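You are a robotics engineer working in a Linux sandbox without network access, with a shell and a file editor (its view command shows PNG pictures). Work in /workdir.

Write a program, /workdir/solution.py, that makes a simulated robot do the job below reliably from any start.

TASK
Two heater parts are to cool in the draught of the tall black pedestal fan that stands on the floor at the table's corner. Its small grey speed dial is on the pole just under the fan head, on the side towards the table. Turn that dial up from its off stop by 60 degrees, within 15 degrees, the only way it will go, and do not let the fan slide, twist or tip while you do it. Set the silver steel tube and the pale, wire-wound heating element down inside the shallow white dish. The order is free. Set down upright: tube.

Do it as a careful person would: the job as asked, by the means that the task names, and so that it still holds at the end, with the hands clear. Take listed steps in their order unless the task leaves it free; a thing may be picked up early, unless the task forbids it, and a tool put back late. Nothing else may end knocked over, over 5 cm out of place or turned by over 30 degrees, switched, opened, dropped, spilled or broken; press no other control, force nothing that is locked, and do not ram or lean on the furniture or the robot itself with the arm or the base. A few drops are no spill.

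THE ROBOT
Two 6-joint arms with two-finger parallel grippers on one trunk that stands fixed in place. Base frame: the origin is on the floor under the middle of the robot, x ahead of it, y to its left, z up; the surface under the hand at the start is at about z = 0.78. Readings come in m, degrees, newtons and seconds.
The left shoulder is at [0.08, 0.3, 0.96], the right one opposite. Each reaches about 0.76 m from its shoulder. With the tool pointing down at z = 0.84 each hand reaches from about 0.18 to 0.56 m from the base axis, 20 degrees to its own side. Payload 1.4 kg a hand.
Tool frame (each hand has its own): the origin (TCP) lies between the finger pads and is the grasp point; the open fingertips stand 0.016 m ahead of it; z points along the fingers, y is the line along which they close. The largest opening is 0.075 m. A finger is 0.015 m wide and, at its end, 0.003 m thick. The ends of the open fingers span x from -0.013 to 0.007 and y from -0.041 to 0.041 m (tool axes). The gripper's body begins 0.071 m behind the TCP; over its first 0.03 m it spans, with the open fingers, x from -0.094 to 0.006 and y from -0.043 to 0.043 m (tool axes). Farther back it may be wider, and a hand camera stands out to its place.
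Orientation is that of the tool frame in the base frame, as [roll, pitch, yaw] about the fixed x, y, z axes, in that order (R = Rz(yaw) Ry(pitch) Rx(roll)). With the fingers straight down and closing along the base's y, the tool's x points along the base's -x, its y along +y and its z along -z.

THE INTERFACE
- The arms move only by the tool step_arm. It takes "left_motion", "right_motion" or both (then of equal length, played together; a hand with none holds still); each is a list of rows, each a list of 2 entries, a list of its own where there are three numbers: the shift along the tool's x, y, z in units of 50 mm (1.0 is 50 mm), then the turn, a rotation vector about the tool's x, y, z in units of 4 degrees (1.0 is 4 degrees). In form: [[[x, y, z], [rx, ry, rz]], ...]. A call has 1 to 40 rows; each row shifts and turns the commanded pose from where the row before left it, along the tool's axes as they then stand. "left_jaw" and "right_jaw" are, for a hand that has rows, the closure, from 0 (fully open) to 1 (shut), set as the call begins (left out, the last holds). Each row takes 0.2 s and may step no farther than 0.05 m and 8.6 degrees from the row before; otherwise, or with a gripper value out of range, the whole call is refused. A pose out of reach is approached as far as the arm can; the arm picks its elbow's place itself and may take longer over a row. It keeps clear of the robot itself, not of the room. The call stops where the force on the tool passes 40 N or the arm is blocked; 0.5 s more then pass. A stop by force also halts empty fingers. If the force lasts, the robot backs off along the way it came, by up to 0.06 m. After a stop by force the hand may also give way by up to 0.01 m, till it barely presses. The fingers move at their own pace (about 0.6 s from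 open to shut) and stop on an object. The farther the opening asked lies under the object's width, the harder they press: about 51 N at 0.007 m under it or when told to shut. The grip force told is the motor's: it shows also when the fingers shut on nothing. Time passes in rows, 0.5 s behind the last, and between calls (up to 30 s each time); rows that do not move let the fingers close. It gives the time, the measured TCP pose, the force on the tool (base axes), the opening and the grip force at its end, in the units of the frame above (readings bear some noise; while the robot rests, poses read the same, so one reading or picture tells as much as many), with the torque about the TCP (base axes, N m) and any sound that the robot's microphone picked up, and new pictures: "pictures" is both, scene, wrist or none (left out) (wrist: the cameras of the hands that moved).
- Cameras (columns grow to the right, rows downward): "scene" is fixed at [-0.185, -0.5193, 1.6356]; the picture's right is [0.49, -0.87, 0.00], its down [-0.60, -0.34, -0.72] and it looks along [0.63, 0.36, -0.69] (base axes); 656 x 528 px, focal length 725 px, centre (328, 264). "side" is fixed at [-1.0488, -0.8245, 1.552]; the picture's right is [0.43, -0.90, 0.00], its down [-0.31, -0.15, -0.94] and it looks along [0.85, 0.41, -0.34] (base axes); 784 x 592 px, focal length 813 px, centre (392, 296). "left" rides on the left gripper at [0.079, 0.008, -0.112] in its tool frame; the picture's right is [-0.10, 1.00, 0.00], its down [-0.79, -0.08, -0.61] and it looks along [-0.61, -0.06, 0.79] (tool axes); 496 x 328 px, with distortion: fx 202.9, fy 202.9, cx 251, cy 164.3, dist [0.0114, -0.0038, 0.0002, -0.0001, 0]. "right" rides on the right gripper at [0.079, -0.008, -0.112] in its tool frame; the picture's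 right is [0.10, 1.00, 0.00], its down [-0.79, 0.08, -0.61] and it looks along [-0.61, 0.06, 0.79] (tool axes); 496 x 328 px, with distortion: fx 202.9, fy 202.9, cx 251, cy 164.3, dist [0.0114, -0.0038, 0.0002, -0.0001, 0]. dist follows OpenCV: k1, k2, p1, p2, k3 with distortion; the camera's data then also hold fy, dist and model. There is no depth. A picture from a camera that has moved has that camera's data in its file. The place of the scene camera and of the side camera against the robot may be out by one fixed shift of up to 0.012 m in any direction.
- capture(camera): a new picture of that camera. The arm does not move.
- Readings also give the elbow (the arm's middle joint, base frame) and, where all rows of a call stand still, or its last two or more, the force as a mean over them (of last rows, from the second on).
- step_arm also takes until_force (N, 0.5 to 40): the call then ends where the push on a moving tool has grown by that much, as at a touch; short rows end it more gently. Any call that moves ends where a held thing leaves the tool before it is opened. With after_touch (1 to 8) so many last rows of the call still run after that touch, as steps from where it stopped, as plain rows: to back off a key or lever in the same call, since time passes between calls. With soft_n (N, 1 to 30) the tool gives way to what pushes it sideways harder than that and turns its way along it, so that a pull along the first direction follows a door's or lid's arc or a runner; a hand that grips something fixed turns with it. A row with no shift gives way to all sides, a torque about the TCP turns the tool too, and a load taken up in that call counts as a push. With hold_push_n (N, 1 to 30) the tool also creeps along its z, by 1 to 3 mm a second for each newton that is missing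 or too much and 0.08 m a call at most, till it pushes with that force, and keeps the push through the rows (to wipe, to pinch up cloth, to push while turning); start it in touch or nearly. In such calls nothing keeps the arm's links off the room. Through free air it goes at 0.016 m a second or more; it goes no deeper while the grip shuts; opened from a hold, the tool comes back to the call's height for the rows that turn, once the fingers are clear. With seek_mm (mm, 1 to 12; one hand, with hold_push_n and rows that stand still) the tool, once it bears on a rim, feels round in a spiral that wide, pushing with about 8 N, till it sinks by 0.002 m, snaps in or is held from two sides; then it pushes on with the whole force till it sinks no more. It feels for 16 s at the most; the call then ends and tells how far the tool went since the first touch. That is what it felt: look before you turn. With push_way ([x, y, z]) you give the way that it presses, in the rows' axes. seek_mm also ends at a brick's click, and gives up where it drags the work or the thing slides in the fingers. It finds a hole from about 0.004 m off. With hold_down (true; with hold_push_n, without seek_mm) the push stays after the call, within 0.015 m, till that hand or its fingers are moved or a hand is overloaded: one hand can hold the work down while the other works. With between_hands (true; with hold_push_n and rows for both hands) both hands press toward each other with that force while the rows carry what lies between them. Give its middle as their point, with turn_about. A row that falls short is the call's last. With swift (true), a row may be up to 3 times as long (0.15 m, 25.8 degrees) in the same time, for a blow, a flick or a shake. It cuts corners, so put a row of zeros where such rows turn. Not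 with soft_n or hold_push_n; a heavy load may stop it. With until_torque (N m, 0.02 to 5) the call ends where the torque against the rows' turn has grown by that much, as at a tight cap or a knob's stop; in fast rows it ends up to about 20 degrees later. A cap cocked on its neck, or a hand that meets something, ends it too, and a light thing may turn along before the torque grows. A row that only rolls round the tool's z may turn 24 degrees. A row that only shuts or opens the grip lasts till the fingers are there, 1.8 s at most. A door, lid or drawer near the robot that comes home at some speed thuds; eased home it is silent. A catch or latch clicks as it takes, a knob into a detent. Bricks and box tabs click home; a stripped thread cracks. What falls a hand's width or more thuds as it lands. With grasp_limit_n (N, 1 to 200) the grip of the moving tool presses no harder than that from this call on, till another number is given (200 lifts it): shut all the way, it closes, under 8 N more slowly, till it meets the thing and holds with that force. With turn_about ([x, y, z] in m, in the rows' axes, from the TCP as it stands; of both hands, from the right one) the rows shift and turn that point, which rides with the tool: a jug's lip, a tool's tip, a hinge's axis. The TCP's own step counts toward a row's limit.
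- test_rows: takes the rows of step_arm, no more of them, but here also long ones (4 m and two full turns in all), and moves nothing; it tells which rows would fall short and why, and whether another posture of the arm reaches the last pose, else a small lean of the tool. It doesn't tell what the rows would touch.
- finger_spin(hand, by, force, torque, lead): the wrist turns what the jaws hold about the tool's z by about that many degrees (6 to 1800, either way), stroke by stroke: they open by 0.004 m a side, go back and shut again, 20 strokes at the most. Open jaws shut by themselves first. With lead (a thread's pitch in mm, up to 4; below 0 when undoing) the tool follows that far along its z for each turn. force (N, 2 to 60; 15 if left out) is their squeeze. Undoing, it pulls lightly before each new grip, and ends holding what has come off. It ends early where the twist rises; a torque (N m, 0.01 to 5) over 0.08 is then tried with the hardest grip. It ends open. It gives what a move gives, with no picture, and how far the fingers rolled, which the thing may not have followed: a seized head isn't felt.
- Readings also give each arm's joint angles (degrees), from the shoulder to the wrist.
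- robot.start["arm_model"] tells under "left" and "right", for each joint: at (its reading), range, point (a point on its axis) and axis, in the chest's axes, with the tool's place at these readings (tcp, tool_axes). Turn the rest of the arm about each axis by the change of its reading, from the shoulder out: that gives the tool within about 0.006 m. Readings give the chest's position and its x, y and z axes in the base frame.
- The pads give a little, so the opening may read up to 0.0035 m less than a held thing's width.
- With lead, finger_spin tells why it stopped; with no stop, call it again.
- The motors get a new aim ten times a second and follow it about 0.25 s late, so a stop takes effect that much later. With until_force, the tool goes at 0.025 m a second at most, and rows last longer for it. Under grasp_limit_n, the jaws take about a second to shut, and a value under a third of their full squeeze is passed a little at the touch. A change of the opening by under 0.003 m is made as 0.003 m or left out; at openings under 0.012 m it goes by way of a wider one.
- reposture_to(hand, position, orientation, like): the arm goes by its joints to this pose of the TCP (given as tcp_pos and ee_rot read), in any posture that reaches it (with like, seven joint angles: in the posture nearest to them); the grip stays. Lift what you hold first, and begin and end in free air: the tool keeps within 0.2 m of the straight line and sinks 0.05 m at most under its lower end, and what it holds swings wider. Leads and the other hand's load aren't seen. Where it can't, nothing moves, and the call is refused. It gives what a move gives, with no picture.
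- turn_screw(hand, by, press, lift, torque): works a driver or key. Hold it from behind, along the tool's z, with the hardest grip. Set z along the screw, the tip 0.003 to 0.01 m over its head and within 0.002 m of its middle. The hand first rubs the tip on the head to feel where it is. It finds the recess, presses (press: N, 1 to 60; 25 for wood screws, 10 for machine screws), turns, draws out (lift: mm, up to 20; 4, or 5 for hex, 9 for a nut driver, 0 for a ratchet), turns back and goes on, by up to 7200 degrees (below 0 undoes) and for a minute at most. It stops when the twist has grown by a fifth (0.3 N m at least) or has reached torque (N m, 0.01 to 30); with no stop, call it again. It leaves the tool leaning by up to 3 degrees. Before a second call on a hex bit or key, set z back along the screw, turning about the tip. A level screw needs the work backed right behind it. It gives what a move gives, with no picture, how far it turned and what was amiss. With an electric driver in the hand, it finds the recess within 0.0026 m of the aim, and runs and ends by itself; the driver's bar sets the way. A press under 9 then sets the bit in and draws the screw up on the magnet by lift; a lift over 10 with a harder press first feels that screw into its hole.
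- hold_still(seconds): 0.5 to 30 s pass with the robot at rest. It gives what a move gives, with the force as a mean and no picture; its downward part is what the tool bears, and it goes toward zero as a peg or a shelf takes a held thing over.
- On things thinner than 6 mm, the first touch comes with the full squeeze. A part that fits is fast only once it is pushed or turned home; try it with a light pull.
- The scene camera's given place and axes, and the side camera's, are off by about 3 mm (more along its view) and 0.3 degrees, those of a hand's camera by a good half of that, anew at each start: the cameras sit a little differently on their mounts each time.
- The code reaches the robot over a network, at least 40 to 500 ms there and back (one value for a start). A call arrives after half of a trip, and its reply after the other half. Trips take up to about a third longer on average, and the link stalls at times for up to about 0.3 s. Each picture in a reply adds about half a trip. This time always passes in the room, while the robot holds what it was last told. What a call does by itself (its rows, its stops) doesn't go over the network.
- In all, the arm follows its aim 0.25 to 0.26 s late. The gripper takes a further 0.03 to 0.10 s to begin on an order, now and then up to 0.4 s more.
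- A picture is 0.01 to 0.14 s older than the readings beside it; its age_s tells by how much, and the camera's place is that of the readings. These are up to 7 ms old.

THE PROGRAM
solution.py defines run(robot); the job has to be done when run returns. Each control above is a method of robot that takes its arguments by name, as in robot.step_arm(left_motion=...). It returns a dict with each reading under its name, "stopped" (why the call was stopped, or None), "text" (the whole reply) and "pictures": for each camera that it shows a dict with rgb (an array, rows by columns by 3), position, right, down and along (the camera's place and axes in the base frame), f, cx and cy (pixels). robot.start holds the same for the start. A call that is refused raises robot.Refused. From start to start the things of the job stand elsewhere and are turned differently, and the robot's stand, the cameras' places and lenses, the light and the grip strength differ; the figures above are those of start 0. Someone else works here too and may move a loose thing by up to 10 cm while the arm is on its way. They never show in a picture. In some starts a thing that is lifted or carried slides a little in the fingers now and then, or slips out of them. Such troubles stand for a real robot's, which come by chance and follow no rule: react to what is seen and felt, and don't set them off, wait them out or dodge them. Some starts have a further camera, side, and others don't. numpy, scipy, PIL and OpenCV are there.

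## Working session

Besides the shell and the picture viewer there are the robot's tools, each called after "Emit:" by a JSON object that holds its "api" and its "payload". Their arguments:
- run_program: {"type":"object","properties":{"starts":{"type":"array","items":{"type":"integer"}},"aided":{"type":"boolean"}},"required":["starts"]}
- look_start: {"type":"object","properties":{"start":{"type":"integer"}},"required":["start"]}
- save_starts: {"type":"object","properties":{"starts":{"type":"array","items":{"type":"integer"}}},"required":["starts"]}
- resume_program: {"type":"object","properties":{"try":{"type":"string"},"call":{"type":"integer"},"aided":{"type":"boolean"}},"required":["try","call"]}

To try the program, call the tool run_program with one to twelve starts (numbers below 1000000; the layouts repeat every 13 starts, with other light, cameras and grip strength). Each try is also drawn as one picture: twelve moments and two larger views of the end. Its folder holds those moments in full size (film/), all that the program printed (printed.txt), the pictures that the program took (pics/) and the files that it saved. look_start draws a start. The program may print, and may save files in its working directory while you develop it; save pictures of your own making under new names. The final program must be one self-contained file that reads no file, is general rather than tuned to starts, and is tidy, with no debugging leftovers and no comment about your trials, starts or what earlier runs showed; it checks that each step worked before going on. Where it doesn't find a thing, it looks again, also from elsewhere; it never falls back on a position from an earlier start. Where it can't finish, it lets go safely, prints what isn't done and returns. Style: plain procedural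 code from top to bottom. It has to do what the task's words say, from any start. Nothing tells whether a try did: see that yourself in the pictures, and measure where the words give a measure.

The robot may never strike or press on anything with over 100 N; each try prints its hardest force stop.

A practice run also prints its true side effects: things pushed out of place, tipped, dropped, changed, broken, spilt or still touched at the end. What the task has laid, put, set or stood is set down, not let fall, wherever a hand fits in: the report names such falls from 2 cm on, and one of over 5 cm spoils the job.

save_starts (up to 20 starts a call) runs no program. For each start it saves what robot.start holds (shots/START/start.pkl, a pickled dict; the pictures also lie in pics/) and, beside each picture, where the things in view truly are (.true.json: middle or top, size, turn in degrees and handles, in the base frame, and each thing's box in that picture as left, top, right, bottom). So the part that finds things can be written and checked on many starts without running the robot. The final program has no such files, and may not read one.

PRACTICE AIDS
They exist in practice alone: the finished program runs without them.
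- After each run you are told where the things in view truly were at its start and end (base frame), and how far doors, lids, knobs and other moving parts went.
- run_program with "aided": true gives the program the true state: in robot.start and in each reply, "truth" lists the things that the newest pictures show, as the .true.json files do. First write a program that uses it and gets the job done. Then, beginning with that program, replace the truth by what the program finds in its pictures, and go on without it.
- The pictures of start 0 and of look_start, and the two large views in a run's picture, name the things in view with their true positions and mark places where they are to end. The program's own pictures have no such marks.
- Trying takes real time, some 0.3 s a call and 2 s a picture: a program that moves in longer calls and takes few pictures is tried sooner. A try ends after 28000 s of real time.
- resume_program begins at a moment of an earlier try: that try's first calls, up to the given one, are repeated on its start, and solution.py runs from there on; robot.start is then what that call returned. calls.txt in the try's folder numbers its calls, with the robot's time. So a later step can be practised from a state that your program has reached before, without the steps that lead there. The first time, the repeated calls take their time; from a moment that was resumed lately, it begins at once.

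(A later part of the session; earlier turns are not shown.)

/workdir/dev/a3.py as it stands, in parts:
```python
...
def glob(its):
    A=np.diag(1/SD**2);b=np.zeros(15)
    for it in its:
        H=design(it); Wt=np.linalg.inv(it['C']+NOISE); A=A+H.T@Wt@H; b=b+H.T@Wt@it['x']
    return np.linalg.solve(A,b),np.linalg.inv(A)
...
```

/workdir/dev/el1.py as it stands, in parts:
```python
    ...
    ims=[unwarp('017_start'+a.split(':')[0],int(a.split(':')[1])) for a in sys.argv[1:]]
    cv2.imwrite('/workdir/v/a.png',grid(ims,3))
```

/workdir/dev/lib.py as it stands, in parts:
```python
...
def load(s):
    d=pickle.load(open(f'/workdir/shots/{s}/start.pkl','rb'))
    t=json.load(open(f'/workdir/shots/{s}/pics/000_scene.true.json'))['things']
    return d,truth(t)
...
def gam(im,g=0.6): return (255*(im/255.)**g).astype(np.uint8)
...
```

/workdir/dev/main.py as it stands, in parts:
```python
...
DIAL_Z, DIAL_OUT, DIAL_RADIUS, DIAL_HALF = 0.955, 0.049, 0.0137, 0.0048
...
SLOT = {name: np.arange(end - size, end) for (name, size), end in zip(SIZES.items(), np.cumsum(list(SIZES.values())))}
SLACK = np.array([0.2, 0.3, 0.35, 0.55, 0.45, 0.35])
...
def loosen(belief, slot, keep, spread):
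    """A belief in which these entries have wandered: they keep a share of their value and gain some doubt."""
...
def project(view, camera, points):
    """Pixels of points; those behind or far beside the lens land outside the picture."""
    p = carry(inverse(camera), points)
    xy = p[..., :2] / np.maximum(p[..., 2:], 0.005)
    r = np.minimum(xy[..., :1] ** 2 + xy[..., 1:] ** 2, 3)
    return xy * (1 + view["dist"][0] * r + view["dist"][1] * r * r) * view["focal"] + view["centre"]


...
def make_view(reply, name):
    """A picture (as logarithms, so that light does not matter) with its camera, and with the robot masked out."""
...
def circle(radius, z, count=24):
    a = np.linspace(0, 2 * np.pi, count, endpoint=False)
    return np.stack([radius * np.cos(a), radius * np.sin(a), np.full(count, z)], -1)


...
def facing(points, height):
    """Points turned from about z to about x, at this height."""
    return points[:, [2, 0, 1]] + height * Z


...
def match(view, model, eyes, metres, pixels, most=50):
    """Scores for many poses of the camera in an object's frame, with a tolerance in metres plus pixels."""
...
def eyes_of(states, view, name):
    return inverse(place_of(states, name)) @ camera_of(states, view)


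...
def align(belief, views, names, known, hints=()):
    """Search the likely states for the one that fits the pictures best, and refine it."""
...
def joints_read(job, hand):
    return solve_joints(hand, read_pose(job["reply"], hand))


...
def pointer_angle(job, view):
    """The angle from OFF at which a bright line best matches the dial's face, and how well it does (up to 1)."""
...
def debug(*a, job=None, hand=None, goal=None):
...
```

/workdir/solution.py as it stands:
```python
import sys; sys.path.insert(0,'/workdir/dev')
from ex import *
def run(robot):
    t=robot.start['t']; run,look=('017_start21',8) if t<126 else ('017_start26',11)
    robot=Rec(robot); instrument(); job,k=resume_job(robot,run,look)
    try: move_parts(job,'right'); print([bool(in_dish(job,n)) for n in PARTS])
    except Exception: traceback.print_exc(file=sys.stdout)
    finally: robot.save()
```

```bash
cd /workdir; ls runs/017_start26; cat dev/scan.py; cat dev/solution_wrap.py; cat dev/ex.py; cat dev/final.py; grep -h "^find element" runs/01[6-9]*/debug.txt runs/020*/debug.txt | tr -s ' ' | cut -c1-150 | head -150
```

```text
calls.txt
debug.txt
film
film.png
log.pkl
looks.pkl
pics
printed.txt
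solution.py
import sys,glob,re
for d in sorted(glob.glob('/workdir/runs/%s_*'%sys.argv[1]),key=lambda d:int(d.split('start')[1])):
    L=open(d+'/debug.txt').read().split('\n'); o=[]
    for l in L:
        w=l.split()
        if not w: continue
        if w[0]=='LOOK': o.append('L')
        elif w[0]=='lost': o.append('LOST(%s)'%l[10:60])
        elif w[0]=='dropped': o.append('DROP')
        elif w[0]=='shut': o.append('shut%s'%re.search(r' w (\S+)',l).group(1)[1:])
        elif w[0]=='ferry': o.append('ferry(%s)'%' '.join(w[-2:]))
        elif w[0]=='spot': o.append('s%.2f'%float(w[1]))
        elif w[0]=='down': last=l
        elif w[0]=='open': o.append('open@%s'%re.search(r'off \[(.*)\]',last).group(1).split()[-1])
        elif w[0]=='pointer': o.append('ptr %s %.2f'%(w[1],float(w[2])))
        elif w[0] in('brass','roll','grooves'): o.append(w[0]+w[1][:4])
    print(d[14:],' '.join(o).replace('L L','LL').replace('L L','LL'))
import sys; sys.path.insert(0,'/workdir/dev')
from ex import *
def run(robot):
    robot=Rec(robot); instrument(); job=start_job(robot)
    try: print(do_job(job))
    except Exception: traceback.print_exc(file=sys.stdout)
    finally: robot.save()
import sys; sys.path.insert(0,'/workdir/dev')
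from tv import *
import traceback
class Rec:
    """logs calls, and the belief after each look"""
    def __init__(s,robot):
        s.r=robot; s.start=robot.start; s.Refused=robot.Refused; s.log=[('start',{},robot.start)]; s.looks=[]
    def __getattr__(s,n):
        f=getattr(s.r,n)
        def g(**k):
            r=f(**k); s.log.append((n,k,r)); return r
        return g
    def save(s):
        pickle.dump(s.log,open('log.pkl','wb')); pickle.dump(s.looks,open('looks.pkl','wb'))
def instrument(nodside=False):
    study0=main.study
    def study(job,views,wanted=()):
        R=job['robot']; before={k:v for k,v in job.items() if k not in('robot','reply')}; before=pickle.loads(pickle.dumps(before))
        out=study0(job,views,wanted); st=job['belief'][0]
        R.looks.append(dict(call=len(R.log)-1,before=before,state=st,known=list(job['known']),held=job['held'],wanted=list(wanted),seen=out))
        T=truth(job['reply'].get('truth',[])); s=''
        for k in THINGS:
            if k in T and k in job['known']:
                c=carry(place(job,k),np.array([[0,0,{'tube':.0475,'element':.0155,'dish':.017}[k]]]))[0]
                s+=' %s %s'%(k[:2],((c-T[k]['centre'])*1000).round().astype(int).tolist())
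        debug('LOOK',len(R.looks)-1,'call',len(R.log)-1,'t',job['reply']['t'],'seen',[n[:2] for n in out],s)
        return out
    main.study=study
def resume_job(robot,run,look):
    """robot: Rec. job as it was after the given look of an earlier try (resume at that look's call)"""
    L=pickle.load(open(f'/workdir/runs/{run}/log.pkl','rb')); k=pickle.load(open(f'/workdir/runs/{run}/looks.pkl','rb'))[look]
    now=robot.start; robot.start=L[0][2]; job=start_job(robot); job.update(k['before']); job['reply']=now
    robot.log=[L[0],('resume',{},now)]
    return job,k
def inject_drop(job,share_tube=0.7):
    """rehearsal only: open the jaws once in the middle of a carry"""
    rng=np.random.default_rng(int(job['reply']['pictures']['right']['rgb'].sum())%100000)
    todo={'name':'tube' if rng.random()<share_tube else 'element','f':rng.uniform(.15,1.1)}
    follow0=main.follow
    def follow(job,hand,poses,speed=0.1,**o):
        if job['held']==todo['name'] and job['held'] and len(poses)>=30:
            todo['name']=None; i=int(min(todo['f'],1)*len(poses)); debug('INJECT',job['held'],todo['f'])
            follow0(job,hand,poses[:max(i-3,1)],speed)
            follow0(job,hand,poses[max(i-3,1):i+4],speed,opening=0.058); set_jaws(job,hand,0,4); return 'dropped'
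        return follow0(job,hand,poses,speed,**o)
    main.follow=follow
import re,glob
s='\n\n'.join(open(f).read().strip('\n')+'\n' for f in sorted(glob.glob('/workdir/src/p[0-8]*.py')))
s=''.join(l for l in s.splitlines(True) if not re.match(r'\s*debug\(',l))
assert 'debug' not in s
open('/workdir/solution.py','w').write(s); compile(s,'s','exec'); print(s.count('\n'),'lines')
find element [ 0.316 -0.346 20.059 0.78 0.01 -0.002] 8 [ 62. 166.] 0.23 [8, -29, -20, -33]
find element [ 0.366 -0.328 19.501 0.78 0.011 -0.002] -20 [ 46. 213.] 0.18 [8, -29, -20, -33]
find element [ 0.374 -0.322 17.124 0.78 0.01 -0.001] -29 [ 52. 220.] 0.18 [8, -29, -20, -33]
find element [ 0.42 -0.303 20.76 0.78 0.011 -0.002] -33 [ 38. 216.] -0.03 [8, -29, -20, -33]
find element [ 0.584 -0.249 5.408 0.78 0.012 -0.004] 7 [27. 67.] 1.45 [3, 7, 4, 7]
find element [ 0.585 -0.248 -1.115 0.78 0.012 -0.004] 7 [28. 70.] 1.45 [3, 7, 4, 7]
find element [ 0.538 -0.251 3.631 0.78 0.012 -0.003] 4 [23. 63.] 1.31 [3, 7, 4, 7]
find element [ 0.564 -0.251 -4.675 0.78 0.012 -0.004] 3 [22. 65.] 1.36 [3, 7, 4, 7]
find element [ 0.62 -0.247 1.769 0.78 0.017 -0.01 ] -2 [ 38. 129.] 0.99 [-6, -2, -8, -7]
find element [ 0.547 -0.25 2.321 0.78 0.018 -0.01 ] -6 [ 30. 117.] 0.87 [-6, -2, -8, -7]
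find element [ 0.547 -0.267 2.097 0.78 0.018 -0.01 ] -7 [ 29. 100.] 0.89 [-6, -2, -8, -7]
find element [ 0.621 -0.265 0.217 0.78 0.018 -0.01 ] -8 [ 30. 110.] 0.81 [-6, -2, -8, -7]
find element [ 0.506 -0.25 2.137 0.78 0.018 -0.011] 6 [18. 39.] 1.09 [6, 3, 6, 2]
find element [ 0.505 -0.25 2.067 0.78 0.018 -0.011] 6 [19. 41.] 1.09 [6, 3, 6, 2]
find element [ 0.526 -0.249 1.977 0.78 0.018 -0.011] 3 [19. 52.] 1.07 [6, 3, 6, 2]
find element [ 0.554 -0.248 1.794 0.78 0.018 -0.011] 2 [21. 65.] 1.06 [6, 3, 6, 2]
find element [ 0.565 -0.332 10.501 0.78 0.022 -0.009] 2 [31. 92.] 0.81 [1, -11, 2, -14, -13, -1, -14, -10, -4, -5, -6, -9]
find element [ 0.565 -0.332 10.899 0.78 0.022 -0.008] 1 [30. 91.] 0.79 [1, -11, 2, -14, -13, -1, -14, -10, -4, -5, -6, -9]
find element [ 0.564 -0.332 10.82 0.78 0.022 -0.009] -1 [28. 92.] 0.8 [1, -11, 2, -14, -13, -1, -14, -10, -4, -5, -6, -9]
find element [ 0.279 -0.338 21.061 0.806 -32.009 0.051] -4 [ 8. 39.] 0.34 [1, -11, 2, -14, -13, -1, -14, -10, -4, -5, -6, -9]
find element [ 0.279 -0.338 21.814 0.806 -31.909 0. ] -5 [ 7. 40.] 0.34 [1, -11, 2, -14, -13, -1, -14, -10, -4, -5, -6, -9]
find element [ 0.256 -0.321 12.596 0.806 -32.007 0.288] -6 [ 4. 33.] 0.51 [1, -11, 2, -14, -13, -1, -14, -10, -4, -5, -6, -9]
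find element [ 0.259 -0.339 20.876 0.807 -31.785 2.09 ] -9 [ 5. 44.] 0.29 [1, -11, 2, -14, -13, -1, -14, -10, -4, -5, -6, -9]
find element [ 0.632 -0.296 9.236 0.78 0.022 -0.008] -10 [19. 95.] 0.08 [1, -11, 2, -14, -13, -1, -14, -10, -4, -5, -6, -9]
find element [ 0.494 -0.44 100.958 0.784 0.008 0.022] -11 [17. 93.] 0.56 [1, -11, 2, -14, -13, -1, -14, -10, -4, -5, -6, -9]
find element [ 0.493 -0.434 100.228 0.784 0.008 0.022] -13 [16. 98.] 0.55 [1, -11, 2, -14, -13, -1, -14, -10, -4, -5, -6, -9]
find element [ 0.494 -0.439 100.666 0.784 0.008 0.022] -14 [16. 98.] 0.57 [1, -11, 2, -14, -13, -1, -14, -10, -4, -5, -6, -9]
find element [ 0.493 -0.444 102.302 0.784 0.008 0.022] -14 [13. 90.] 0.58 [1, -11, 2, -14, -13, -1, -14, -10, -4, -5, -6, -9]
find element [ 0.34 -0.294 2.702 0.78 0.02 -0.019] 15 [55. 85.] 0.98 [14, 15, 11, 14, 14, 14, 0, -1, -2, -5, -5, -6]
find element [ 0.514 -0.43 93.789 0.784 0.042 0.038] 19 [34. 44.] 0.33 [18, 19, 13, 13, 9]
find element [ 0.515 -0.43 93.191 0.784 0.042 0.038] 18 [32. 41.] 0.39 [18, 19, 13, 13, 9]
find element [ 0.515 -0.429 95.967 0.784 0.042 0.038] 13 [32. 42.] 0.43 [18, 19, 13, 13, 9]
find element [ 0.536 -0.426 96.333 0.784 0.042 0.038] 13 [39. 85.] 0.47 [18, 19, 13, 13, 9]
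find element [ 0.534 -0.429 90.924 0.784 -0.001 -0.005] 9 [34. 82.] 0.45 [18, 19, 13, 13, 9]
find element [ 0.513 -0.431 93.918 0.784 0.066 -0.009] 39 [71. 97.] 0.86 [38, 39, 39, 16, 31]
find element [ 0.562 -0.089 13.674 0.78 -0.035 0.002] 102 [157. 178.] 1.4 [101, 102, 98, 85]
find element [ 0.354 -0.352 134.71 0.78 -0. 0.031] 115 [183. 221.] 1.25 [115, 115, 112, -31]
find element [ 0.833 -0.613 -0.59 0.78 0.017 -0.025] 6 [ 51. 149.] 0.37 [-1, -2, 4, 6, 6, -1, 5, -1, -9, -9, -9, -10, -23]
find element [ 0.837 -0.614 -0.228 0.78 0.017 -0.025] 6 [ 50. 147.] 0.37 [-1, -2, 4, 6, 6, -1, 5, -1, -9, -9, -9, -10, -23]
find element [ 0.377 -0.334 165.957 0.78 -0.01 0.029] 5 [17. 41.] 0.0 [-1, -2, 4, 6, 6, -1, 5, -1, -9, -9, -9, -10, -23]
find element [ 0.848 -0.614 -1.003 0.78 0.018 -0.025] 4 [ 49. 146.] 0.38 [-1, -2, 4, 6, 6, -1, 5, -1, -9, -9, -9, -10, -23]
find element [ 0.404 -0.341 165.499 0.78 -0.01 0.029] -1 [19. 64.] 0.06 [-1, -2, 4, 6, 6, -1, 5, -1, -9, -9, -9, -10, -23]
find element [ 0.405 -0.341 165.568 0.78 -0.011 0.029] -1 [18. 65.] 0.06 [-1, -2, 4, 6, 6, -1, 5, -1, -9, -9, -9, -10, -23]
find element [ 0.405 -0.341 165.568 0.78 -0.011 0.029] -1 [18. 65.] 0.06 [-1, -2, 4, 6, 6, -1, 5, -1, -9, -9, -9, -10, -23]
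find element [ 0.412 -0.343 164.768 0.78 -0.01 0.029] -2 [19. 68.] 0.04 [-1, -2, 4, 6, 6, -1, 5, -1, -9, -9, -9, -10, -23]
find element [ 0.248 -0.584 22.106 0.814 -41.308 -0.52 ] -9 [11. 63.] 0.09 [-1, -2, 4, 6, 6, -1, 5, -1, -9, -9, -9, -10, -23]
find element [ 0.249 -0.584 22.967 0.814 -41.908 -0.472] -9 [11. 63.] 0.09 [-1, -2, 4, 6, 6, -1, 5, -1, -9, -9, -9, -10, -23]
find element [ 0.248 -0.584 22.254 0.814 -41.408 -0.416] -9 [10. 64.] 0.09 [-1, -2, 4, 6, 6, -1, 5, -1, -9, -9, -9, -10, -23]
find element [ 0.251 -0.601 28.708 0.814 -41.889 0.405] -10 [18. 64.] 0.29 [-1, -2, 4, 6, 6, -1, 5, -1, -9, -9, -9, -10, -23]
find element [ 0.577 -0.35 0.263 0.78 -0. -0. ] -23 [ 10. 108.] 0.03 [-1, -2, 4, 6, 6, -1, 5, -1, -9, -9, -9, -10, -23]
find element [ 0.352 -0.318 165.138 0.78 -0.012 0.03 ] 1 [19. 57.] 0.04 [1, -5, 0, -2, -5, 0, -2, -5, -7, -6, -7, -4, -12]
find element [ 0.352 -0.318 165.647 0.78 -0.012 0.03 ] 0 [17. 57.] 0.04 [1, -5, 0, -2, -5, 0, -2, -5, -7, -6, -7, -4, -12]
find element [ 0.352 -0.318 165.647 0.78 -0.012 0.03 ] 0 [17. 57.] 0.04 [1, -5, 0, -2, -5, 0, -2, -5, -7, -6, -7, -4, -12]
find element [ 0.815 -0.613 2.229 0.78 0.019 -0.026] -2 [ 45. 153.] 0.39 [1, -5, 0, -2, -5, 0, -2, -5, -7, -6, -7, -4, -12]
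find element [ 0.815 -0.613 2.229 0.78 0.019 -0.026] -2 [ 45. 153.] 0.39 [1, -5, 0, -2, -5, 0, -2, -5, -7, -6, -7, -4, -12]
find element [ 0.228 -0.604 37.572 0.813 -44.15 -0.103] -4 [15. 63.] -0.03 [1, -5, 0, -2, -5, 0, -2, -5, -7, -6, -7, -4, -12]
find element [ 0.383 -0.327 164.647 0.78 -0.012 0.03 ] -5 [19. 78.] 0.04 [1, -5, 0, -2, -5, 0, -2, -5, -7, -6, -7, -4, -12]
find element [ 0.384 -0.327 164.153 0.78 -0.011 0.03 ] -5 [19. 79.] 0.04 [1, -5, 0, -2, -5, 0, -2, -5, -7, -6, -7, -4, -12]
find element [ 0.384 -0.327 164.153 0.78 -0.011 0.03 ] -5 [19. 79.] 0.04 [1, -5, 0, -2, -5, 0, -2, -5, -7, -6, -7, -4, -12]
find element [ 0.25 -0.593 40.816 0.813 -42.146 0.633] -6 [16. 70.] 0.21 [1, -5, 0, -2, -5, 0, -2, -5, -7, -6, -7, -4, -12]
find element [ 0.255 -0.59 43.368 0.814 -42.561 1.131] -7 [16. 67.] 0.25 [1, -5, 0, -2, -5, 0, -2, -5, -7, -6, -7, -4, -12]
find element [ 0.255 -0.589 42.923 0.814 -42.868 2.051] -7 [16. 67.] 0.25 [1, -5, 0, -2, -5, 0, -2, -5, -7, -6, -7, -4, -12]
find element [ 0.572 -0.331 -7.639 0.78 -0. -0. ] -12 [20. 69.] 0.14 [1, -5, 0, -2, -5, 0, -2, -5, -7, -6, -7, -4, -12]
find element [ 0.665 -0.613 0.152 0.78 0.019 -0.028] 9 [40. 98.] 0.34 [7, 6, 7, 9, 8, 8, 6, 8, -10, -15, -9, -12, -14]
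find element [ 0.744 -0.613 0.357 0.78 0.019 -0.028] 8 [ 49. 128.] 0.37 [7, 6, 7, 9, 8, 8, 6, 8, -10, -15, -9, -12, -14]
find element [ 0.795 -0.614 -0.399 0.78 0.02 -0.029] 8 [ 50. 135.] 0.37 [7, 6, 7, 9, 8, 8, 6, 8, -10, -15, -9, -12, -14]
find element [ 0.784 -0.614 -0.575 0.78 0.02 -0.029] 8 [ 51. 129.] 0.36 [7, 6, 7, 9, 8, 8, 6, 8, -10, -15, -9, -12, -14]
find element [ 0.802 -0.613 -0.196 0.78 0.019 -0.028] 7 [ 50. 131.] 0.38 [7, 6, 7, 9, 8, 8, 6, 8, -10, -15, -9, -12, -14]
find element [ 0.775 -0.614 -0.46 0.78 0.02 -0.028] 7 [ 48. 131.] 0.35 [7, 6, 7, 9, 8, 8, 6, 8, -10, -15, -9, -12, -14]
find element [ 0.856 -0.614 -0.299 0.78 0.02 -0.028] 6 [ 47. 129.] 0.38 [7, 6, 7, 9, 8, 8, 6, 8, -10, -15, -9, -12, -14]
find element [ 0.847 -0.614 0.138 0.78 0.019 -0.028] 6 [ 48. 133.] 0.36 [7, 6, 7, 9, 8, 8, 6, 8, -10, -15, -9, -12, -14]
find element [ 0.269 -0.556 33.057 0.814 -39.159 0.273] -9 [19. 77.] -0.01 [7, 6, 7, 9, 8, 8, 6, 8, -10, -15, -9, -12, -14]
find element [ 0.25 -0.57 33.768 0.815 -41.321 2.669] -10 [13. 72.] 0.04 [7, 6, 7, 9, 8, 8, 6, 8, -10, -15, -9, -12, -14]
find element [ 0.247 -0.572 33.611 0.815 -42.394 3.344] -12 [14. 70.] 1.33 [7, 6, 7, 9, 8, 8, 6, 8, -10, -15, -9, -12, -14]
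find element [ 0.58 -0.325 1.014 0.78 0. -0. ] -14 [ 6. 26.] 0.0 [7, 6, 7, 9, 8, 8, 6, 8, -10, -15, -9, -12, -14]
find element [ 0.251 -0.572 32.114 0.814 -41.573 1.706] -15 [10. 66.] 0.04 [7, 6, 7, 9, 8, 8, 6, 8, -10, -15, -9, -12, -14]
find element [ 0.868 -0.614 -0.809 0.78 0.02 -0.028] 10 [ 43. 107.] 0.25 [10, 4, 6, 6, 10, 7, 6, 6, -6, -8, -6, -9, -16]
find element [ 0.869 -0.614 -0.749 0.78 0.02 -0.028] 10 [ 44. 112.] 0.34 [10, 4, 6, 6, 10, 7, 6, 6, -6, -8, -6, -9, -16]
find element [ 0.411 -0.351 163.876 0.78 -0.012 0.032] 7 [16. 31.] 0.0 [10, 4, 6, 6, 10, 7, 6, 6, -6, -8, -6, -9, -16]
find element [ 0.417 -0.353 163.753 0.78 -0.012 0.032] 6 [15. 29.] 0.0 [10, 4, 6, 6, 10, 7, 6, 6, -6, -8, -6, -9, -16]
find element [ 0.417 -0.353 163.753 0.78 -0.012 0.032] 6 [15. 29.] 0.0 [10, 4, 6, 6, 10, 7, 6, 6, -6, -8, -6, -9, -16]
find element [ 0.41 -0.351 163.733 0.78 -0.012 0.032] 6 [16. 30.] 0.0 [10, 4, 6, 6, 10, 7, 6, 6, -6, -8, -6, -9, -16]
find element [ 0.41 -0.351 163.733 0.78 -0.012 0.032] 6 [16. 30.] 0.0 [10, 4, 6, 6, 10, 7, 6, 6, -6, -8, -6, -9, -16]
find element [ 0.376 -0.341 164.123 0.78 -0.012 0.032] 4 [12. 25.] 0.0 [10, 4, 6, 6, 10, 7, 6, 6, -6, -8, -6, -9, -16]
find element [ 0.248 -0.585 23.277 0.814 -41.008 -0.171] -6 [14. 66.] 0.09 [10, 4, 6, 6, 10, 7, 6, 6, -6, -8, -6, -9, -16]
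find element [ 0.249 -0.585 23.21 0.814 -41.564 0.071] -6 [13. 65.] 0.09 [10, 4, 6, 6, 10, 7, 6, 6, -6, -8, -6, -9, -16]
find element [ 0.248 -0.584 22.017 0.814 -41.524 -0.346] -8 [11. 63.] 0.08 [10, 4, 6, 6, 10, 7, 6, 6, -6, -8, -6, -9, -16]
find element [ 0.249 -0.584 22.134 0.814 -41.35 -0.302] -9 [10. 64.] 0.08 [10, 4, 6, 6, 10, 7, 6, 6, -6, -8, -6, -9, -16]
find element [ 0.558 -0.332 9.27 0.78 -0.001 -0.001] -16 [11. 32.] 0.23 [10, 4, 6, 6, 10, 7, 6, 6, -6, -8, -6, -9, -16]
find element [ 0.409 -0.375 -4.908 0.824 62.551 0.398] 0 [ 6. 10.] 0.15 [-8, -8, -7, -5, -8, -8, -5, -5, 0, -1, 0, -1, -15]
find element [ 0.409 -0.376 -0.288 0.824 61.982 0.349] 0 [3. 8.] 0.15 [-8, -8, -7, -5, -8, -8, -5, -5, 0, -1, 0, -1, -15]
find element [ 0.404 -0.362 4.117 0.824 62.089 -0.137] -1 [2. 8.] 0.1 [-8, -8, -7, -5, -8, -8, -5, -5, 0, -1, 0, -1, -15]
find element [ 0.406 -0.373 -6.516 0.824 62.618 0.498] -1 [ 6. 11.] 0.12 [-8, -8, -7, -5, -8, -8, -5, -5, 0, -1, 0, -1, -15]
find element [ 0.292 -0.316 152.844 0.78 -0.002 0.034] -5 [21. 86.] 0.03 [-8, -8, -7, -5, -8, -8, -5, -5, 0, -1, 0, -1, -15]
find element [ 0.293 -0.316 152.931 0.78 -0.002 0.034] -5 [21. 85.] 0.04 [-8, -8, -7, -5, -8, -8, -5, -5, 0, -1, 0, -1, -15]
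find element [ 0.286 -0.313 152.058 0.78 -0.002 0.034] -5 [20. 82.] 0.05 [-8, -8, -7, -5, -8, -8, -5, -5, 0, -1, 0, -1, -15]
find element [ 0.291 -0.316 150.133 0.78 -0.002 0.034] -7 [19. 85.] 0.05 [-8, -8, -7, -5, -8, -8, -5, -5, 0, -1, 0, -1, -15]
find element [ 0.32 -0.33 153.719 0.78 -0.011 0.032] -8 [ 23. 103.] 0.01 [-8, -8, -7, -5, -8, -8, -5, -5, 0, -1, 0, -1, -15]
find element [ 0.32 -0.33 153.939 0.78 -0.011 0.032] -8 [ 23. 102.] 0.01 [-8, -8, -7, -5, -8, -8, -5, -5, 0, -1, 0, -1, -15]
find element [ 0.32 -0.33 153.939 0.78 -0.011 0.032] -8 [ 23. 102.] 0.01 [-8, -8, -7, -5, -8, -8, -5, -5, 0, -1, 0, -1, -15]
find element [ 0.32 -0.33 153.657 0.78 -0.011 0.032] -8 [ 23. 102.] 0.01 [-8, -8, -7, -5, -8, -8, -5, -5, 0, -1, 0, -1, -15]
find element [ 0.581 -0.327 -0.334 0.78 0. -0. ] -15 [ 9. 41.] 0.14 [-8, -8, -7, -5, -8, -8, -5, -5, 0, -1, 0, -1, -15]
find element [ 0.415 -0.304 172.127 0.78 -0.011 0.033] 6 [14. 28.] 0.0 [6, 3, 3, 3, 5, 4, 5, 3, -4, -4, -5, -5, -15]
find element [ 0.404 -0.307 -8.371 0.78 0.019 -0.029] 5 [14. 24.] 0.0 [6, 3, 3, 3, 5, 4, 5, 3, -4, -4, -5, -5, -15]
find element [ 0.393 -0.305 171.463 0.78 -0.011 0.033] 5 [13. 24.] 0.0 [6, 3, 3, 3, 5, 4, 5, 3, -4, -4, -5, -5, -15]
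find element [ 0.412 -0.304 -6.954 0.78 0.019 -0.029] 4 [13. 28.] 0.0 [6, 3, 3, 3, 5, 4, 5, 3, -4, -4, -5, -5, -15]
find element [ 0.436 -0.308 -10.435 0.78 0.019 -0.029] 3 [17. 43.] 0.0 [6, 3, 3, 3, 5, 4, 5, 3, -4, -4, -5, -5, -15]
find element [ 0.394 -0.302 173.958 0.78 -0.011 0.033] 3 [12. 25.] 0.0 [6, 3, 3, 3, 5, 4, 5, 3, -4, -4, -5, -5, -15]
find element [ 0.395 -0.301 168.01 0.78 -0.011 0.033] 3 [11. 26.] 0.0 [6, 3, 3, 3, 5, 4, 5, 3, -4, -4, -5, -5, -15]
find element [ 0.395 -0.301 169.235 0.78 -0.011 0.033] 3 [11. 26.] 0.0 [6, 3, 3, 3, 5, 4, 5, 3, -4, -4, -5, -5, -15]
find element [ 0.247 -0.604 28.935 0.806 -32.546 -0.478] -4 [17. 63.] 0.22 [6, 3, 3, 3, 5, 4, 5, 3, -4, -4, -5, -5, -15]
find element [ 0.243 -0.605 33.415 0.807 -31.264 0.776] -4 [16. 65.] 0.18 [6, 3, 3, 3, 5, 4, 5, 3, -4, -4, -5, -5, -15]
find element [ 0.244 -0.604 35.462 0.806 -32.386 0.069] -5 [15. 66.] 0.13 [6, 3, 3, 3, 5, 4, 5, 3, -4, -4, -5, -5, -15]
find element [ 0.244 -0.605 35.6 0.806 -32.19 0.94 ] -5 [16. 67.] 0.13 [6, 3, 3, 3, 5, 4, 5, 3, -4, -4, -5, -5, -15]
find element [ 0.581 -0.323 -3.026 0.78 -0. -0.001] -15 [19. 65.] 0.22 [6, 3, 3, 3, 5, 4, 5, 3, -4, -4, -5, -5, -15]
find element [ 0.538 -0.624 -0.245 0.78 0.02 -0.03 ] 4 [ 59. 136.] 0.28 [-13, 3, 3, -12, 4, 1, -9, -16, 0, 0, 0, 0, 0]
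find element [ 0.525 -0.624 -0.079 0.78 0.027 -0.024] 3 [ 62. 139.] 0.28 [-13, 3, 3, -12, 4, 1, -9, -16, 0, 0, 0, 0, 0]
find element [ 0.523 -0.624 -0.103 0.78 0.027 -0.024] 3 [ 56. 135.] 0.28 [-13, 3, 3, -12, 4, 1, -9, -16, 0, 0, 0, 0, 0]
find element [ 0.505 -0.624 0.006 0.78 0.02 -0.03 ] 1 [ 54. 136.] 0.28 [-13, 3, 3, -12, 4, 1, -9, -16, 0, 0, 0, 0, 0]
find element [ 0.426 -0.381 106.738 0.824 62.024 0.058] 0 [0. 0.] 0.0 [-13, 3, 3, -12, 4, 1, -9, -16, 0, 0, 0, 0, 0]
find element [ 0.426 -0.376 96.822 0.824 62.024 0.058] 0 [0. 0.] 0.0 [-13, 3, 3, -12, 4, 1, -9, -16, 0, 0, 0, 0, 0]
find element [ 0.43 -0.376 104.55 0.824 62.024 0.058] 0 [0. 0.] 0.0 [-13, 3, 3, -12, 4, 1, -9, -16, 0, 0, 0, 0, 0]
find element [ 0.427 -0.374 102.516 0.824 62.024 0.058] 0 [0. 0.] 0.0 [-13, 3, 3, -12, 4, 1, -9, -16, 0, 0, 0, 0, 0]
find element [ 0.58 -0.353 0. 0.78 0. 0. ] 0 [0. 0.] 0.0 [-13, 3, 3, -12, 4, 1, -9, -16, 0, 0, 0, 0, 0]
find element [ 0.524 -0.619 0.773 0.78 0.027 -0.024] -9 [ 37. 136.] 0.24 [-13, 3, 3, -12, 4, 1, -9, -16, 0, 0, 0, 0, 0]
find element [ 0.585 -0.612 10.251 0.78 0.027 -0.024] -12 [ 30. 136.] 0.31 [-13, 3, 3, -12, 4, 1, -9, -16, 0, 0, 0, 0, 0]
find element [ 0.639 -0.62 9.782 0.78 0.027 -0.024] -13 [ 31. 132.] 0.3 [-13, 3, 3, -12, 4, 1, -9, -16, 0, 0, 0, 0, 0]
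find element [ 0.582 -0.612 7.598 0.78 0.027 -0.024] -16 [ 25. 136.] 0.32 [-13, 3, 3, -12, 4, 1, -9, -16, 0, 0, 0, 0, 0]
find element [ 0.524 -0.356 82.608 0.78 0.031 0.023] 4 [11. 25.] 0.53 [-2, -1, 4, 2, -2, 0, 3, -2, -6, -8, -10, -11, -11]
find element [ 0.523 -0.364 81.903 0.78 0.031 0.023] 3 [11. 27.] 0.53 [-2, -1, 4, 2, -2, 0, 3, -2, -6, -8, -10, -11, -11]
find element [ 0.513 -0.441 81.604 0.78 0.031 0.023] 2 [ 9. 25.] 0.41 [-2, -1, 4, 2, -2, 0, 3, -2, -6, -8, -10, -11, -11]
find element [ 0.62 -0.258 3.057 0.78 0.031 -0.024] 0 [16. 53.] 1.2 [-2, -1, 4, 2, -2, 0, 3, -2, -6, -8, -10, -11, -11]
find element [ 0.619 -0.258 11.768 0.78 0.03 -0.024] -1 [14. 50.] 1.41 [-2, -1, 4, 2, -2, 0, 3, -2, -6, -8, -10, -11, -11]
find element [ 0.614 -0.236 0.547 0.78 0.03 -0.025] -2 [23. 52.] 1.53 [-2, -1, 4, 2, -2, 0, 3, -2, -6, -8, -10, -11, -11]
find element [ 0.614 -0.236 0.547 0.78 0.03 -0.025] -2 [23. 52.] 1.53 [-2, -1, 4, 2, -2, 0, 3, -2, -6, -8, -10, -11, -11]
find element [ 0.653 -0.253 146.095 0.78 -0.004 0.039] -2 [16. 61.] 1.24 [-2, -1, 4, 2, -2, 0, 3, -2, -6, -8, -10, -11, -11]
find element [ 0.247 -0.587 21.261 0.807 -31.649 -0.295] -6 [13. 63.] 0.1 [-2, -1, 4, 2, -2, 0, 3, -2, -6, -8, -10, -11, -11]
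find element [ 0.246 -0.586 19.324 0.807 -31.941 -0.633] -8 [11. 61.] 0.09 [-2, -1, 4, 2, -2, 0, 3, -2, -6, -8, -10, -11, -11]
find element [ 0.247 -0.584 20.577 0.806 -31.814 -1.037] -10 [ 9. 63.] 0.09 [-2, -1, 4, 2, -2, 0, 3, -2, -6, -8, -10, -11, -11]
find element [ 0.246 -0.584 21.368 0.806 -31.968 -0.966] -11 [ 8. 62.] 0.09 [-2, -1, 4, 2, -2, 0, 3, -2, -6, -8, -10, -11, -11]
find element [ 0.58 -0.348 2.533 0.78 -0. -0. ] -11 [ 5. 52.] 0.04 [-2, -1, 4, 2, -2, 0, 3, -2, -6, -8, -10, -11, -11]
find element [ 0.398 -0.252 177.759 0.78 -0.015 0.037] 4 [21. 56.] 1.09 [-3, -4, 1, -1, 4, 3, -4, 0, -10, -11, -11, -10, -17]
find element [ 0.383 -0.26 135.821 0.78 0.005 0.04 ] 3 [15. 38.] 1.6 [-3, -4, 1, -1, 4, 3, -4, 0, -10, -11, -11, -10, -17]
find element [ 0.38 -0.258 135.238 0.78 0.005 0.04 ] 1 [13. 38.] 1.62 [-3, -4, 1, -1, 4, 3, -4, 0, -10, -11, -11, -10, -17]
find element [ 0.654 -0.453 80.38 0.784 0.037 0.015] 0 [19. 63.] 0.37 [-3, -4, 1, -1, 4, 3, -4, 0, -10, -11, -11, -10, -17]
find element [ 0.651 -0.454 70.659 0.784 0.037 0.016] -1 [20. 69.] 0.36 [-3, -4, 1, -1, 4, 3, -4, 0, -10, -11, -11, -10, -17]
find element [ 0.395 -0.256 165.146 0.78 -0.016 0.037] -3 [12. 48.] 1.41 [-3, -4, 1, -1, 4, 3, -4, 0, -10, -11, -11, -10, -17]
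find element [ 0.399 -0.259 162.524 0.78 -0.016 0.037] -4 [11. 49.] 1.5 [-3, -4, 1, -1, 4, 3, -4, 0, -10, -11, -11, -10, -17]
find element [ 0.399 -0.259 162.524 0.78 -0.016 0.037] -4 [11. 49.] 1.5 [-3, -4, 1, -1, 4, 3, -4, 0, -10, -11, -11, -10, -17]
find element [ 0.434 -0.383 172.689 0.824 61.559 -0.063] -10 [ 6. 49.] 0.09 [-3, -4, 1, -1, 4, 3, -4, 0, -10, -11, -11, -10, -17]
```

```bash
cd /workdir; cat > dev/fs.py <<'E'
import glob,re,sys,numpy as np
C={"bench": 0.45, "fan": 0.4, "dish": 0.55, "element": 0.58, "tube": 0.5}
for name in ('element','tube'):
    acc=[];nm=[]
    for f in sorted(glob.glob('/workdir/runs/01[5-9]*/debug.txt')+glob.glob('/workdir/runs/02*/debug.txt')):
        for l in open(f):
            m=re.match(r'find (\w+) \[(.*?)\] (\S+) \[(.*?)\] (\S+)',l)
            if not m or m[1]!=name: continue
            v=np.array(m[2].split(),float); fo,vi=map(float,m[4].split()); d=float(m[5])
            r=(f.split('/')[3],v[:2].round(2).tolist(),int(fo),round(fo/max(vi,1),2),d)
            if fo>max(25,C[name]*vi) and d>.45: acc.append(r)
            elif fo>max(22,(C[name]-.08)*vi) and d>.3: nm.append(r)
    print(name,len(acc),'lowest dark',sorted(acc,key=lambda r:r[4])[:7]); print(' lowest share',sorted(acc,key=lambda r:r[3])[:6])
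    seen=set(); o=[]
    for r in nm:
        k=(r[0],tuple(np.round(np.array(r[1])/.04)))
        if k not in seen: seen.add(k); o.append(r)
    print(' near misses',o[:16])
E
python dev/fs.py; grep -n "dropped\|^lost\|^LOOK\|^put\|^lifted" runs/017_start26/debug.txt | cut -c1-170 | head -24
```

```text
element 56 lowest dark [('020_start26', [0.4, -0.32], 40, 0.69, 0.53), ('017_start24', [0.44, -0.47], 211, 0.77, 0.64), ('017_start31', [0.6, -0.25], 125, 0.74, 0.66), ('017_start23', [0.35, -0.26], 181, 0.79, 0.67), ('017_start27', [0.3, -0.56], 46, 0.63, 0.71), ('017_start21', [0.39, -0.32], 68, 0.75, 0.74), ('016_start5', [0.6, -0.26], 114, 0.78, 0.78)]
 lowest share [('016_start9', [0.38, -0.36], 39, 0.6, 1.12), ('016_start9', [0.39, -0.36], 70, 0.62, 1.23), ('019_start26', [0.76, -0.35], 157, 0.62, 1.24), ('017_start27', [0.3, -0.56], 46, 0.63, 0.71), ('020_start26', [0.4, -0.32], 240, 0.64, 0.87), ('016_start0', [0.34, -0.29], 55, 0.65, 0.98)]
 near misses [('016_start0', [0.51, -0.43], 34, 0.77, 0.33), ('017_start26', [0.81, -0.61], 42, 0.57, 0.39), ('017_start26', [0.86, -0.61], 43, 0.51, 0.39), ('017_start31', [0.48, -0.14], 52, 0.67, 0.33), ('017_start31', [0.59, -0.37], 32, 0.5, 0.56), ('020_start26', [0.4, -0.32], 246, 0.66, 0.34)]
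tube 160 lowest dark [('017_start25', [0.76, -0.2], 37, 0.55, 0.57), ('020_start26', [0.57, -0.48], 52, 0.52, 0.6), ('017_start22', [0.63, -0.38], 65, 0.59, 0.64), ('016_start0', [0.57, -0.39], 39, 0.71, 0.66), ('017_start28', [0.59, -0.36], 26, 0.55, 0.72), ('019_start26', [0.54, -0.39], 48, 0.61, 0.75), ('018_start21', [0.67, -0.39], 43, 0.52, 0.78)]
 lowest share [('016_start12', [0.79, -0.31], 72, 0.51, 1.0), ('016_start4', [0.61, -0.49], 32, 0.51, 1.0), ('016_start4', [0.23, -0.65], 56, 0.51, 1.0), ('016_start4', [0.72, -0.64], 33, 0.51, 1.0), ('016_start4', [0.6, -0.5], 32, 0.51, 1.0), ('017_start26', [0.57, -0.38], 33, 0.52, 0.84)]
 near misses [('016_start0', [0.61, -0.57], 23, 0.74, 1.0), ('016_start0', [0.64, -0.57], 24, 0.71, 1.0), ('016_start12', [0.78, -0.32], 25, 0.74, 1.0), ('016_start12', [0.84, -0.19], 23, 0.53, 1.0), ('016_start12', [0.61, -0.41], 25, 0.83, 1.0), ('016_start12', [0.65, -0.35], 24, 0.86, 1.0), ('016_start12', [0.76, -0.34], 25, 0.78, 1.0), ('016_start2', [0.59, -0.42], 25, 0.58, 1.13), ('016_start4', [0.32, -0.62], 23, 0.85, 1.0), ('016_start4', [0.66, -0.57], 31, 0.45, 1.0), ('016_start4', [0.37, -0.55], 23, 1.21, 1.0), ('016_start4', [0.65, -0.6], 23, 0.64, 1.0), ('016_start4', [0.88, -0.65], 27, 0.49, 1.0), ('016_start4', [0.46, -0.65], 25, 1.04, 1.0), ('016_start4', [0.62, -0.4], 23, 0.66, 1.0), ('016_start4', [0.25, -0.65], 63, 0.43, 1.0)]
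6:LOOK 0 call 0 t 0.0 seen ['be', 'fa'] 
20:LOOK 1 call 2 t 16.2 seen ['be', 'fa', 'di', 'tu'] 
26:LOOK 2 call 5 t 54.2 seen ['be', 'fa', 'di', 'tu'] 
32:LOOK 3 call 7 t 60.3 seen ['be', 'fa', 'di', 'tu'] 
38:LOOK 4 call 9 t 67.6 seen ['be', 'fa', 'di', 'tu'] 
52:LOOK 5 call 11 t 74.2 seen ['be', 'fa', 'di', 'tu'] 
56:LOOK 6 call 13 t 89.6 seen ['be', 'fa', 'di', 'tu', 'el'] 
58:LOOK 7 call 15 t 99.1 seen ['be', 'fa', 'di', 'tu'] 
62:LOOK 8 call 18 t 113.3 seen ['be', 'fa', 'di', 'tu', 'el'] 
65:LOOK 9 call 21 t 118.0 seen ['fa', 'di', 'tu', 'el'] 
68:lifted t 126.4 None F [0.0, 0.3, -3.0] w 0.0304 25.0  off [-1.2 -1.8 68.4] 0.7
70:LOOK 10 call 25 t 127.2 seen ['be', 'fa', 'di', 'tu'] 
72:put 0 t 127.2 None F [0.4, 0.8, -2.9] w 0.0304 24.5  off [-185.4  130.2   64.3] 82.7
74:lost t 132.0 stopped in row 9 (right hand): the held thing left the tool; the commanded pose is now the measured one F [1.0, 0.7, 0.1] w 0.0106 0.1 
75:dropped t 132.8 None F [0.6, 0.2, 0.5] w 0.0 18.4 
77:LOOK 11 call 27 t 132.8 seen ['be', 'fa', 'di', 'tu'] 
81:LOOK 12 call 30 t 138.9 seen ['be', 'fa', 'di', 'tu', 'el'] 
83:LOOK 13 call 32 t 149.9 seen ['be', 'fa', 'di', 'tu', 'el'] 
87:LOOK 14 call 35 t 163.3 seen ['fa', 'di', 'el'] 
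90:LOOK 15 call 38 t 167.9 seen ['fa', 'di', 'el'] 
93:lifted t 176.0 None F [4.0, -0.6, -2.4] w 0.0304 22.1  off [-0.3 -0.3 68.1] 0.8
95:LOOK 16 call 42 t 176.8 seen ['be', 'fa', 'di', 'tu'] 
97:put 0 t 176.8 None F [1.2, -0.6, -1.8] w 0.0304 21.2  off [-99.8 186.3  64.4] 92.8
100:LOOK 17 call 44 t 184.3 seen ['be', 'fa', 'di', 'tu'] 
```

```bash
cd /workdir; cat dev/tv.py dev/edit.py dev/build.py; for d in runs/017_start*; do echo $d $(grep -h "^pointer" $d/debug.txt | awk '{printf "%s:%.2f ", $2,$3}'); done
```

```text
import main
from main import *
from lib import truth, load, grid, gam, room2base
import pickle, time, sys
np.set_printoptions(precision=3,suppress=True,linewidth=220)
def truth_places(T):
    R,t=room2base(T); n=R@np.array([0.5,-0.8660254,0]); pole=np.array(T['dial']['centre'])-0.0455*n; c=R@[0.25,-0.2597,0]+t
    P={'fan':np.r_[pole[:2],np.degrees(np.arctan2(n[1],n[0]))],'bench':np.r_[c[:2],np.degrees(np.arctan2(R[1,0],R[0,0]))]}
    for k in THINGS:
        if k in T: P[k]=np.r_[T[k]['centre'][:2],T[k]['yaw']]
    P={k:np.r_[v,0 if k=='fan' else TABLE_Z,0,0] for k,v in P.items()}
    return P
def err(name,a,b):
    per={'dish':180,'element':180,'tube':1e-9}.get(name,360)
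    return np.r_[(a[:2]-b[:2])*1000,(a[2]-b[2]+per/2)%per-per/2]
def overlay(view,state,names,k=1,known=None):
    im=cv2.resize(gam(np.clip(np.exp(view['image'])-10,0,255)[:,:,::-1],0.7),None,fx=k,fy=k,interpolation=cv2.INTER_CUBIC)
    im[cv2.resize(view['free'],None,fx=k,fy=k)<0.5]//=2
    for n in names:
        e=visible_edges(state,view,n,known or names)
        if not len(e): continue
        p,nn,o,w=find_edges(view,eyes_of(state,view,n),e,2)
        for a,ww in zip(p,w*np.exp(-(o/1.5)**2)): cv2.circle(im,((a+0.5)*k-0.5).round().astype(int).tolist(),1,(0,255,0) if ww>0.4 else (0,0,255),-1 if k>1 else 1)
    return im
def sub(f,a,b):
    f='/workdir/src/'+f+'.py'; s=open(f).read(); assert s.count(a)==1,(f,a,s.count(a)); open(f,'w').write(s.replace(a,b))
def fn(f,name,new):
    f='/workdir/src/'+f+'.py'; s=open(f).read(); i=s.index('def %s('%name); j=s.find('\n\n\n',i); j=len(s) if j<0 else j
    open(f,'w').write((s[:i]+new.strip('\n')+s[j:] if new else s[:i]+s[j+3:]).rstrip('\n')+'\n')
import glob
s='\n\n'.join(open(f).read().strip('\n')+'\n' for f in sorted(glob.glob('/workdir/src/p*.py')))
open('/workdir/dev/main.py','w').write(s)
runs/017_start21 58:0.51 56:0.64
runs/017_start22 59:0.21 56:0.88
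runs/017_start23 143:0.28 56:0.56
runs/017_start24 65:0.74
runs/017_start25 166:0.32 195:0.25 68:0.51 59:0.35
runs/017_start26 57:0.73
runs/017_start27 195:0.31 62:0.34 -15:0.22 172:0.35
runs/017_start28 58:0.53 62:0.82
runs/017_start29 145:0.27 58:0.74
runs/017_start30 61:0.78
runs/017_start31 62:0.77
runs/017_start32 8:0.35 173:0.47 65:0.93
```

```bash
cd /workdir/dev; cat > pt1.py <<'E'
from tv import *
import re,glob
# replay the last wrist pictures of each try, fit the fan, crop the dial
out=[]
for s in range(21,33):
    run='017_start%d'%s
    L=pickle.load(open(f'/workdir/runs/{run}/log.pkl','rb')); K=pickle.load(open(f'/workdir/runs/{run}/looks.pkl','rb'))
    calls={k['call'] for k in K}
    n=len([l for l in open(f'/workdir/runs/{run}/debug.txt') if l.startswith('pointer')])
    # dial calls = picture calls between the last two groups of looks
    pics=[i for i,(nm,kw,r) in enumerate(L) if i and r.get('pictures') and i not in calls and i>K[2]['call']]
    first=pics[0]; k=[k for k in K if k['call']<first][-1]
    job=dict(k['before']); job['belief']=(k['state'],k['before']['belief'][1]); job['known']=k['known']
    hand=list(L[first][2]['pictures'])[0]
    for i in pics:
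        job['reply']=r=L[i][2]
        q=joints_read(job,hand); keep=min(0.9,np.exp(-np.linalg.norm(q-job['looked'][hand])/40))
        job['belief']=loosen(job['belief'],SLOT[hand][6:12],keep,SLACK*np.sqrt(1-keep**2)); job['looked'][hand]=q
        v=make_view(r,hand); b,_,t=align(job['belief'],[v],['fan'],job['known'])
        if t['fan'][0]>=max(12,.4*t['fan'][1]): job['belief']=b
        if i in pics[-n:]:
            v['evidence']=None
            out.append(dict(s=s,view=v,state=job['belief'][0],rgb=r['pictures'][hand]['rgb']))
            print(s,i,pointer_angle(job,v),eyes_of(job['belief'][0],v,'fan')[:3,3]-[DIAL_OUT,0,DIAL_Z])
pickle.dump(out,open('ptr2.pkl','wb'))
E
python build.py; python pt1.py; cat > pt2.py <<'E'
from tv import *
D=pickle.load(open('ptr2.pkl','rb')); ims=[]
for d in D:
    v=d['view']; eye=eyes_of(d['state'],v,'fan'); c=project(v,eye,np.array([[DIAL_OUT+DIAL_HALF,0,DIAL_Z]]))[0]
    M=np.array([[4,0,90-4*c[0]],[0,4,90-4*c[1]]]); im=cv2.warpAffine(gam(d['rgb'][:,:,::-1],.7),M,(180,180),flags=cv2.INTER_CUBIC)
    p=project(v,eye,facing(circle(DIAL_RADIUS-.002,DIAL_OUT+DIAL_HALF,12),DIAL_Z))
    for a in p: cv2.circle(im,(M@np.r_[a,1]).round().astype(int).tolist(),1,(0,0,255),-1)
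    a,s=pointer_angle({'belief':(d['state'],)},v); cv2.putText(im,'%d %d %.2f'%(d['s'],a,s),(2,14),0,.5,(0,255,255),1); ims.append(im)
while len(ims)%6: ims.append(ims[0]*0)
cv2.imwrite('/workdir/v/a.png',np.vstack([np.hstack(ims[i:i+6]) for i in range(0,len(ims),6)]))
E
python pt2.py
```

```text
21 100 (np.int64(59), np.float64(0.5118574369132887)) [ 0.085 -0.13  -0.055]
21 102 (np.int64(56), np.float64(0.6388873489938428)) [ 0.078 -0.143 -0.038]
22 80 (np.int64(60), np.float64(0.21379238226737096)) [ 0.082 -0.162 -0.011]
22 82 (np.int64(56), np.float64(0.8763836257134182)) [ 0.08  -0.148 -0.015]
23 79 (np.int64(143), np.float64(0.27983100260365595)) [ 0.097 -0.13  -0.065]
23 81 (np.int64(56), np.float64(0.559662662763954)) [ 0.079 -0.145 -0.014]
24 114 (np.int64(65), np.float64(0.7436100367490728)) [ 0.045 -0.1   -0.025]
25 79 (np.int64(166), np.float64(0.3189603436433601)) [ 0.095 -0.131 -0.065]
25 81 (np.int64(195), np.float64(0.2529053666170333)) [ 0.08  -0.145 -0.019]
25 83 (np.int64(68), np.float64(0.5069030325176214)) [ 0.095 -0.133 -0.048]
25 85 (np.int64(59), np.float64(0.35240515364827313)) [ 0.074 -0.14  -0.054]
26 107 (np.int64(58), np.float64(0.7341341392790475)) [ 0.081 -0.135 -0.056]
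27 110 (np.int64(195), np.float64(0.3157433210732062)) [ 0.083 -0.165  0.006]
27 112 (np.int64(62), np.float64(0.33617219434069057)) [ 0.088 -0.134 -0.026]
27 114 (np.int64(-15), np.float64(0.2350807803320421)) [ 0.055 -0.126 -0.01 ]
27 116 (np.int64(172), np.float64(0.34636181837247265)) [ 0.09  -0.171 -0.009]
28 82 (np.int64(58), np.float64(0.5245951769795495)) [ 0.083 -0.16  -0.008]
28 84 (np.int64(62), np.float64(0.8181451752346216)) [ 0.083 -0.146 -0.013]
29 81 (np.int64(145), np.float64(0.26889157401934444)) [ 0.092 -0.128 -0.065]
29 83 (np.int64(59), np.float64(0.7427169281939476)) [ 0.081 -0.145 -0.016]
30 88 (np.int64(61), np.float64(0.780866432579483)) [ 0.12  -0.143 -0.066]
31 107 (np.int64(62), np.float64(0.7714456819176305)) [ 0.08  -0.162  0.009]
32 82 (np.int64(8), np.float64(0.34580237551959936)) [ 0.072 -0.151 -0.036]
32 84 (np.int64(175), np.float64(0.4628617927062678)) [ 0.08  -0.167  0.007]
32 86 (np.int64(65), np.float64(0.929222089903273)) [ 0.083 -0.165 -0.006]
```

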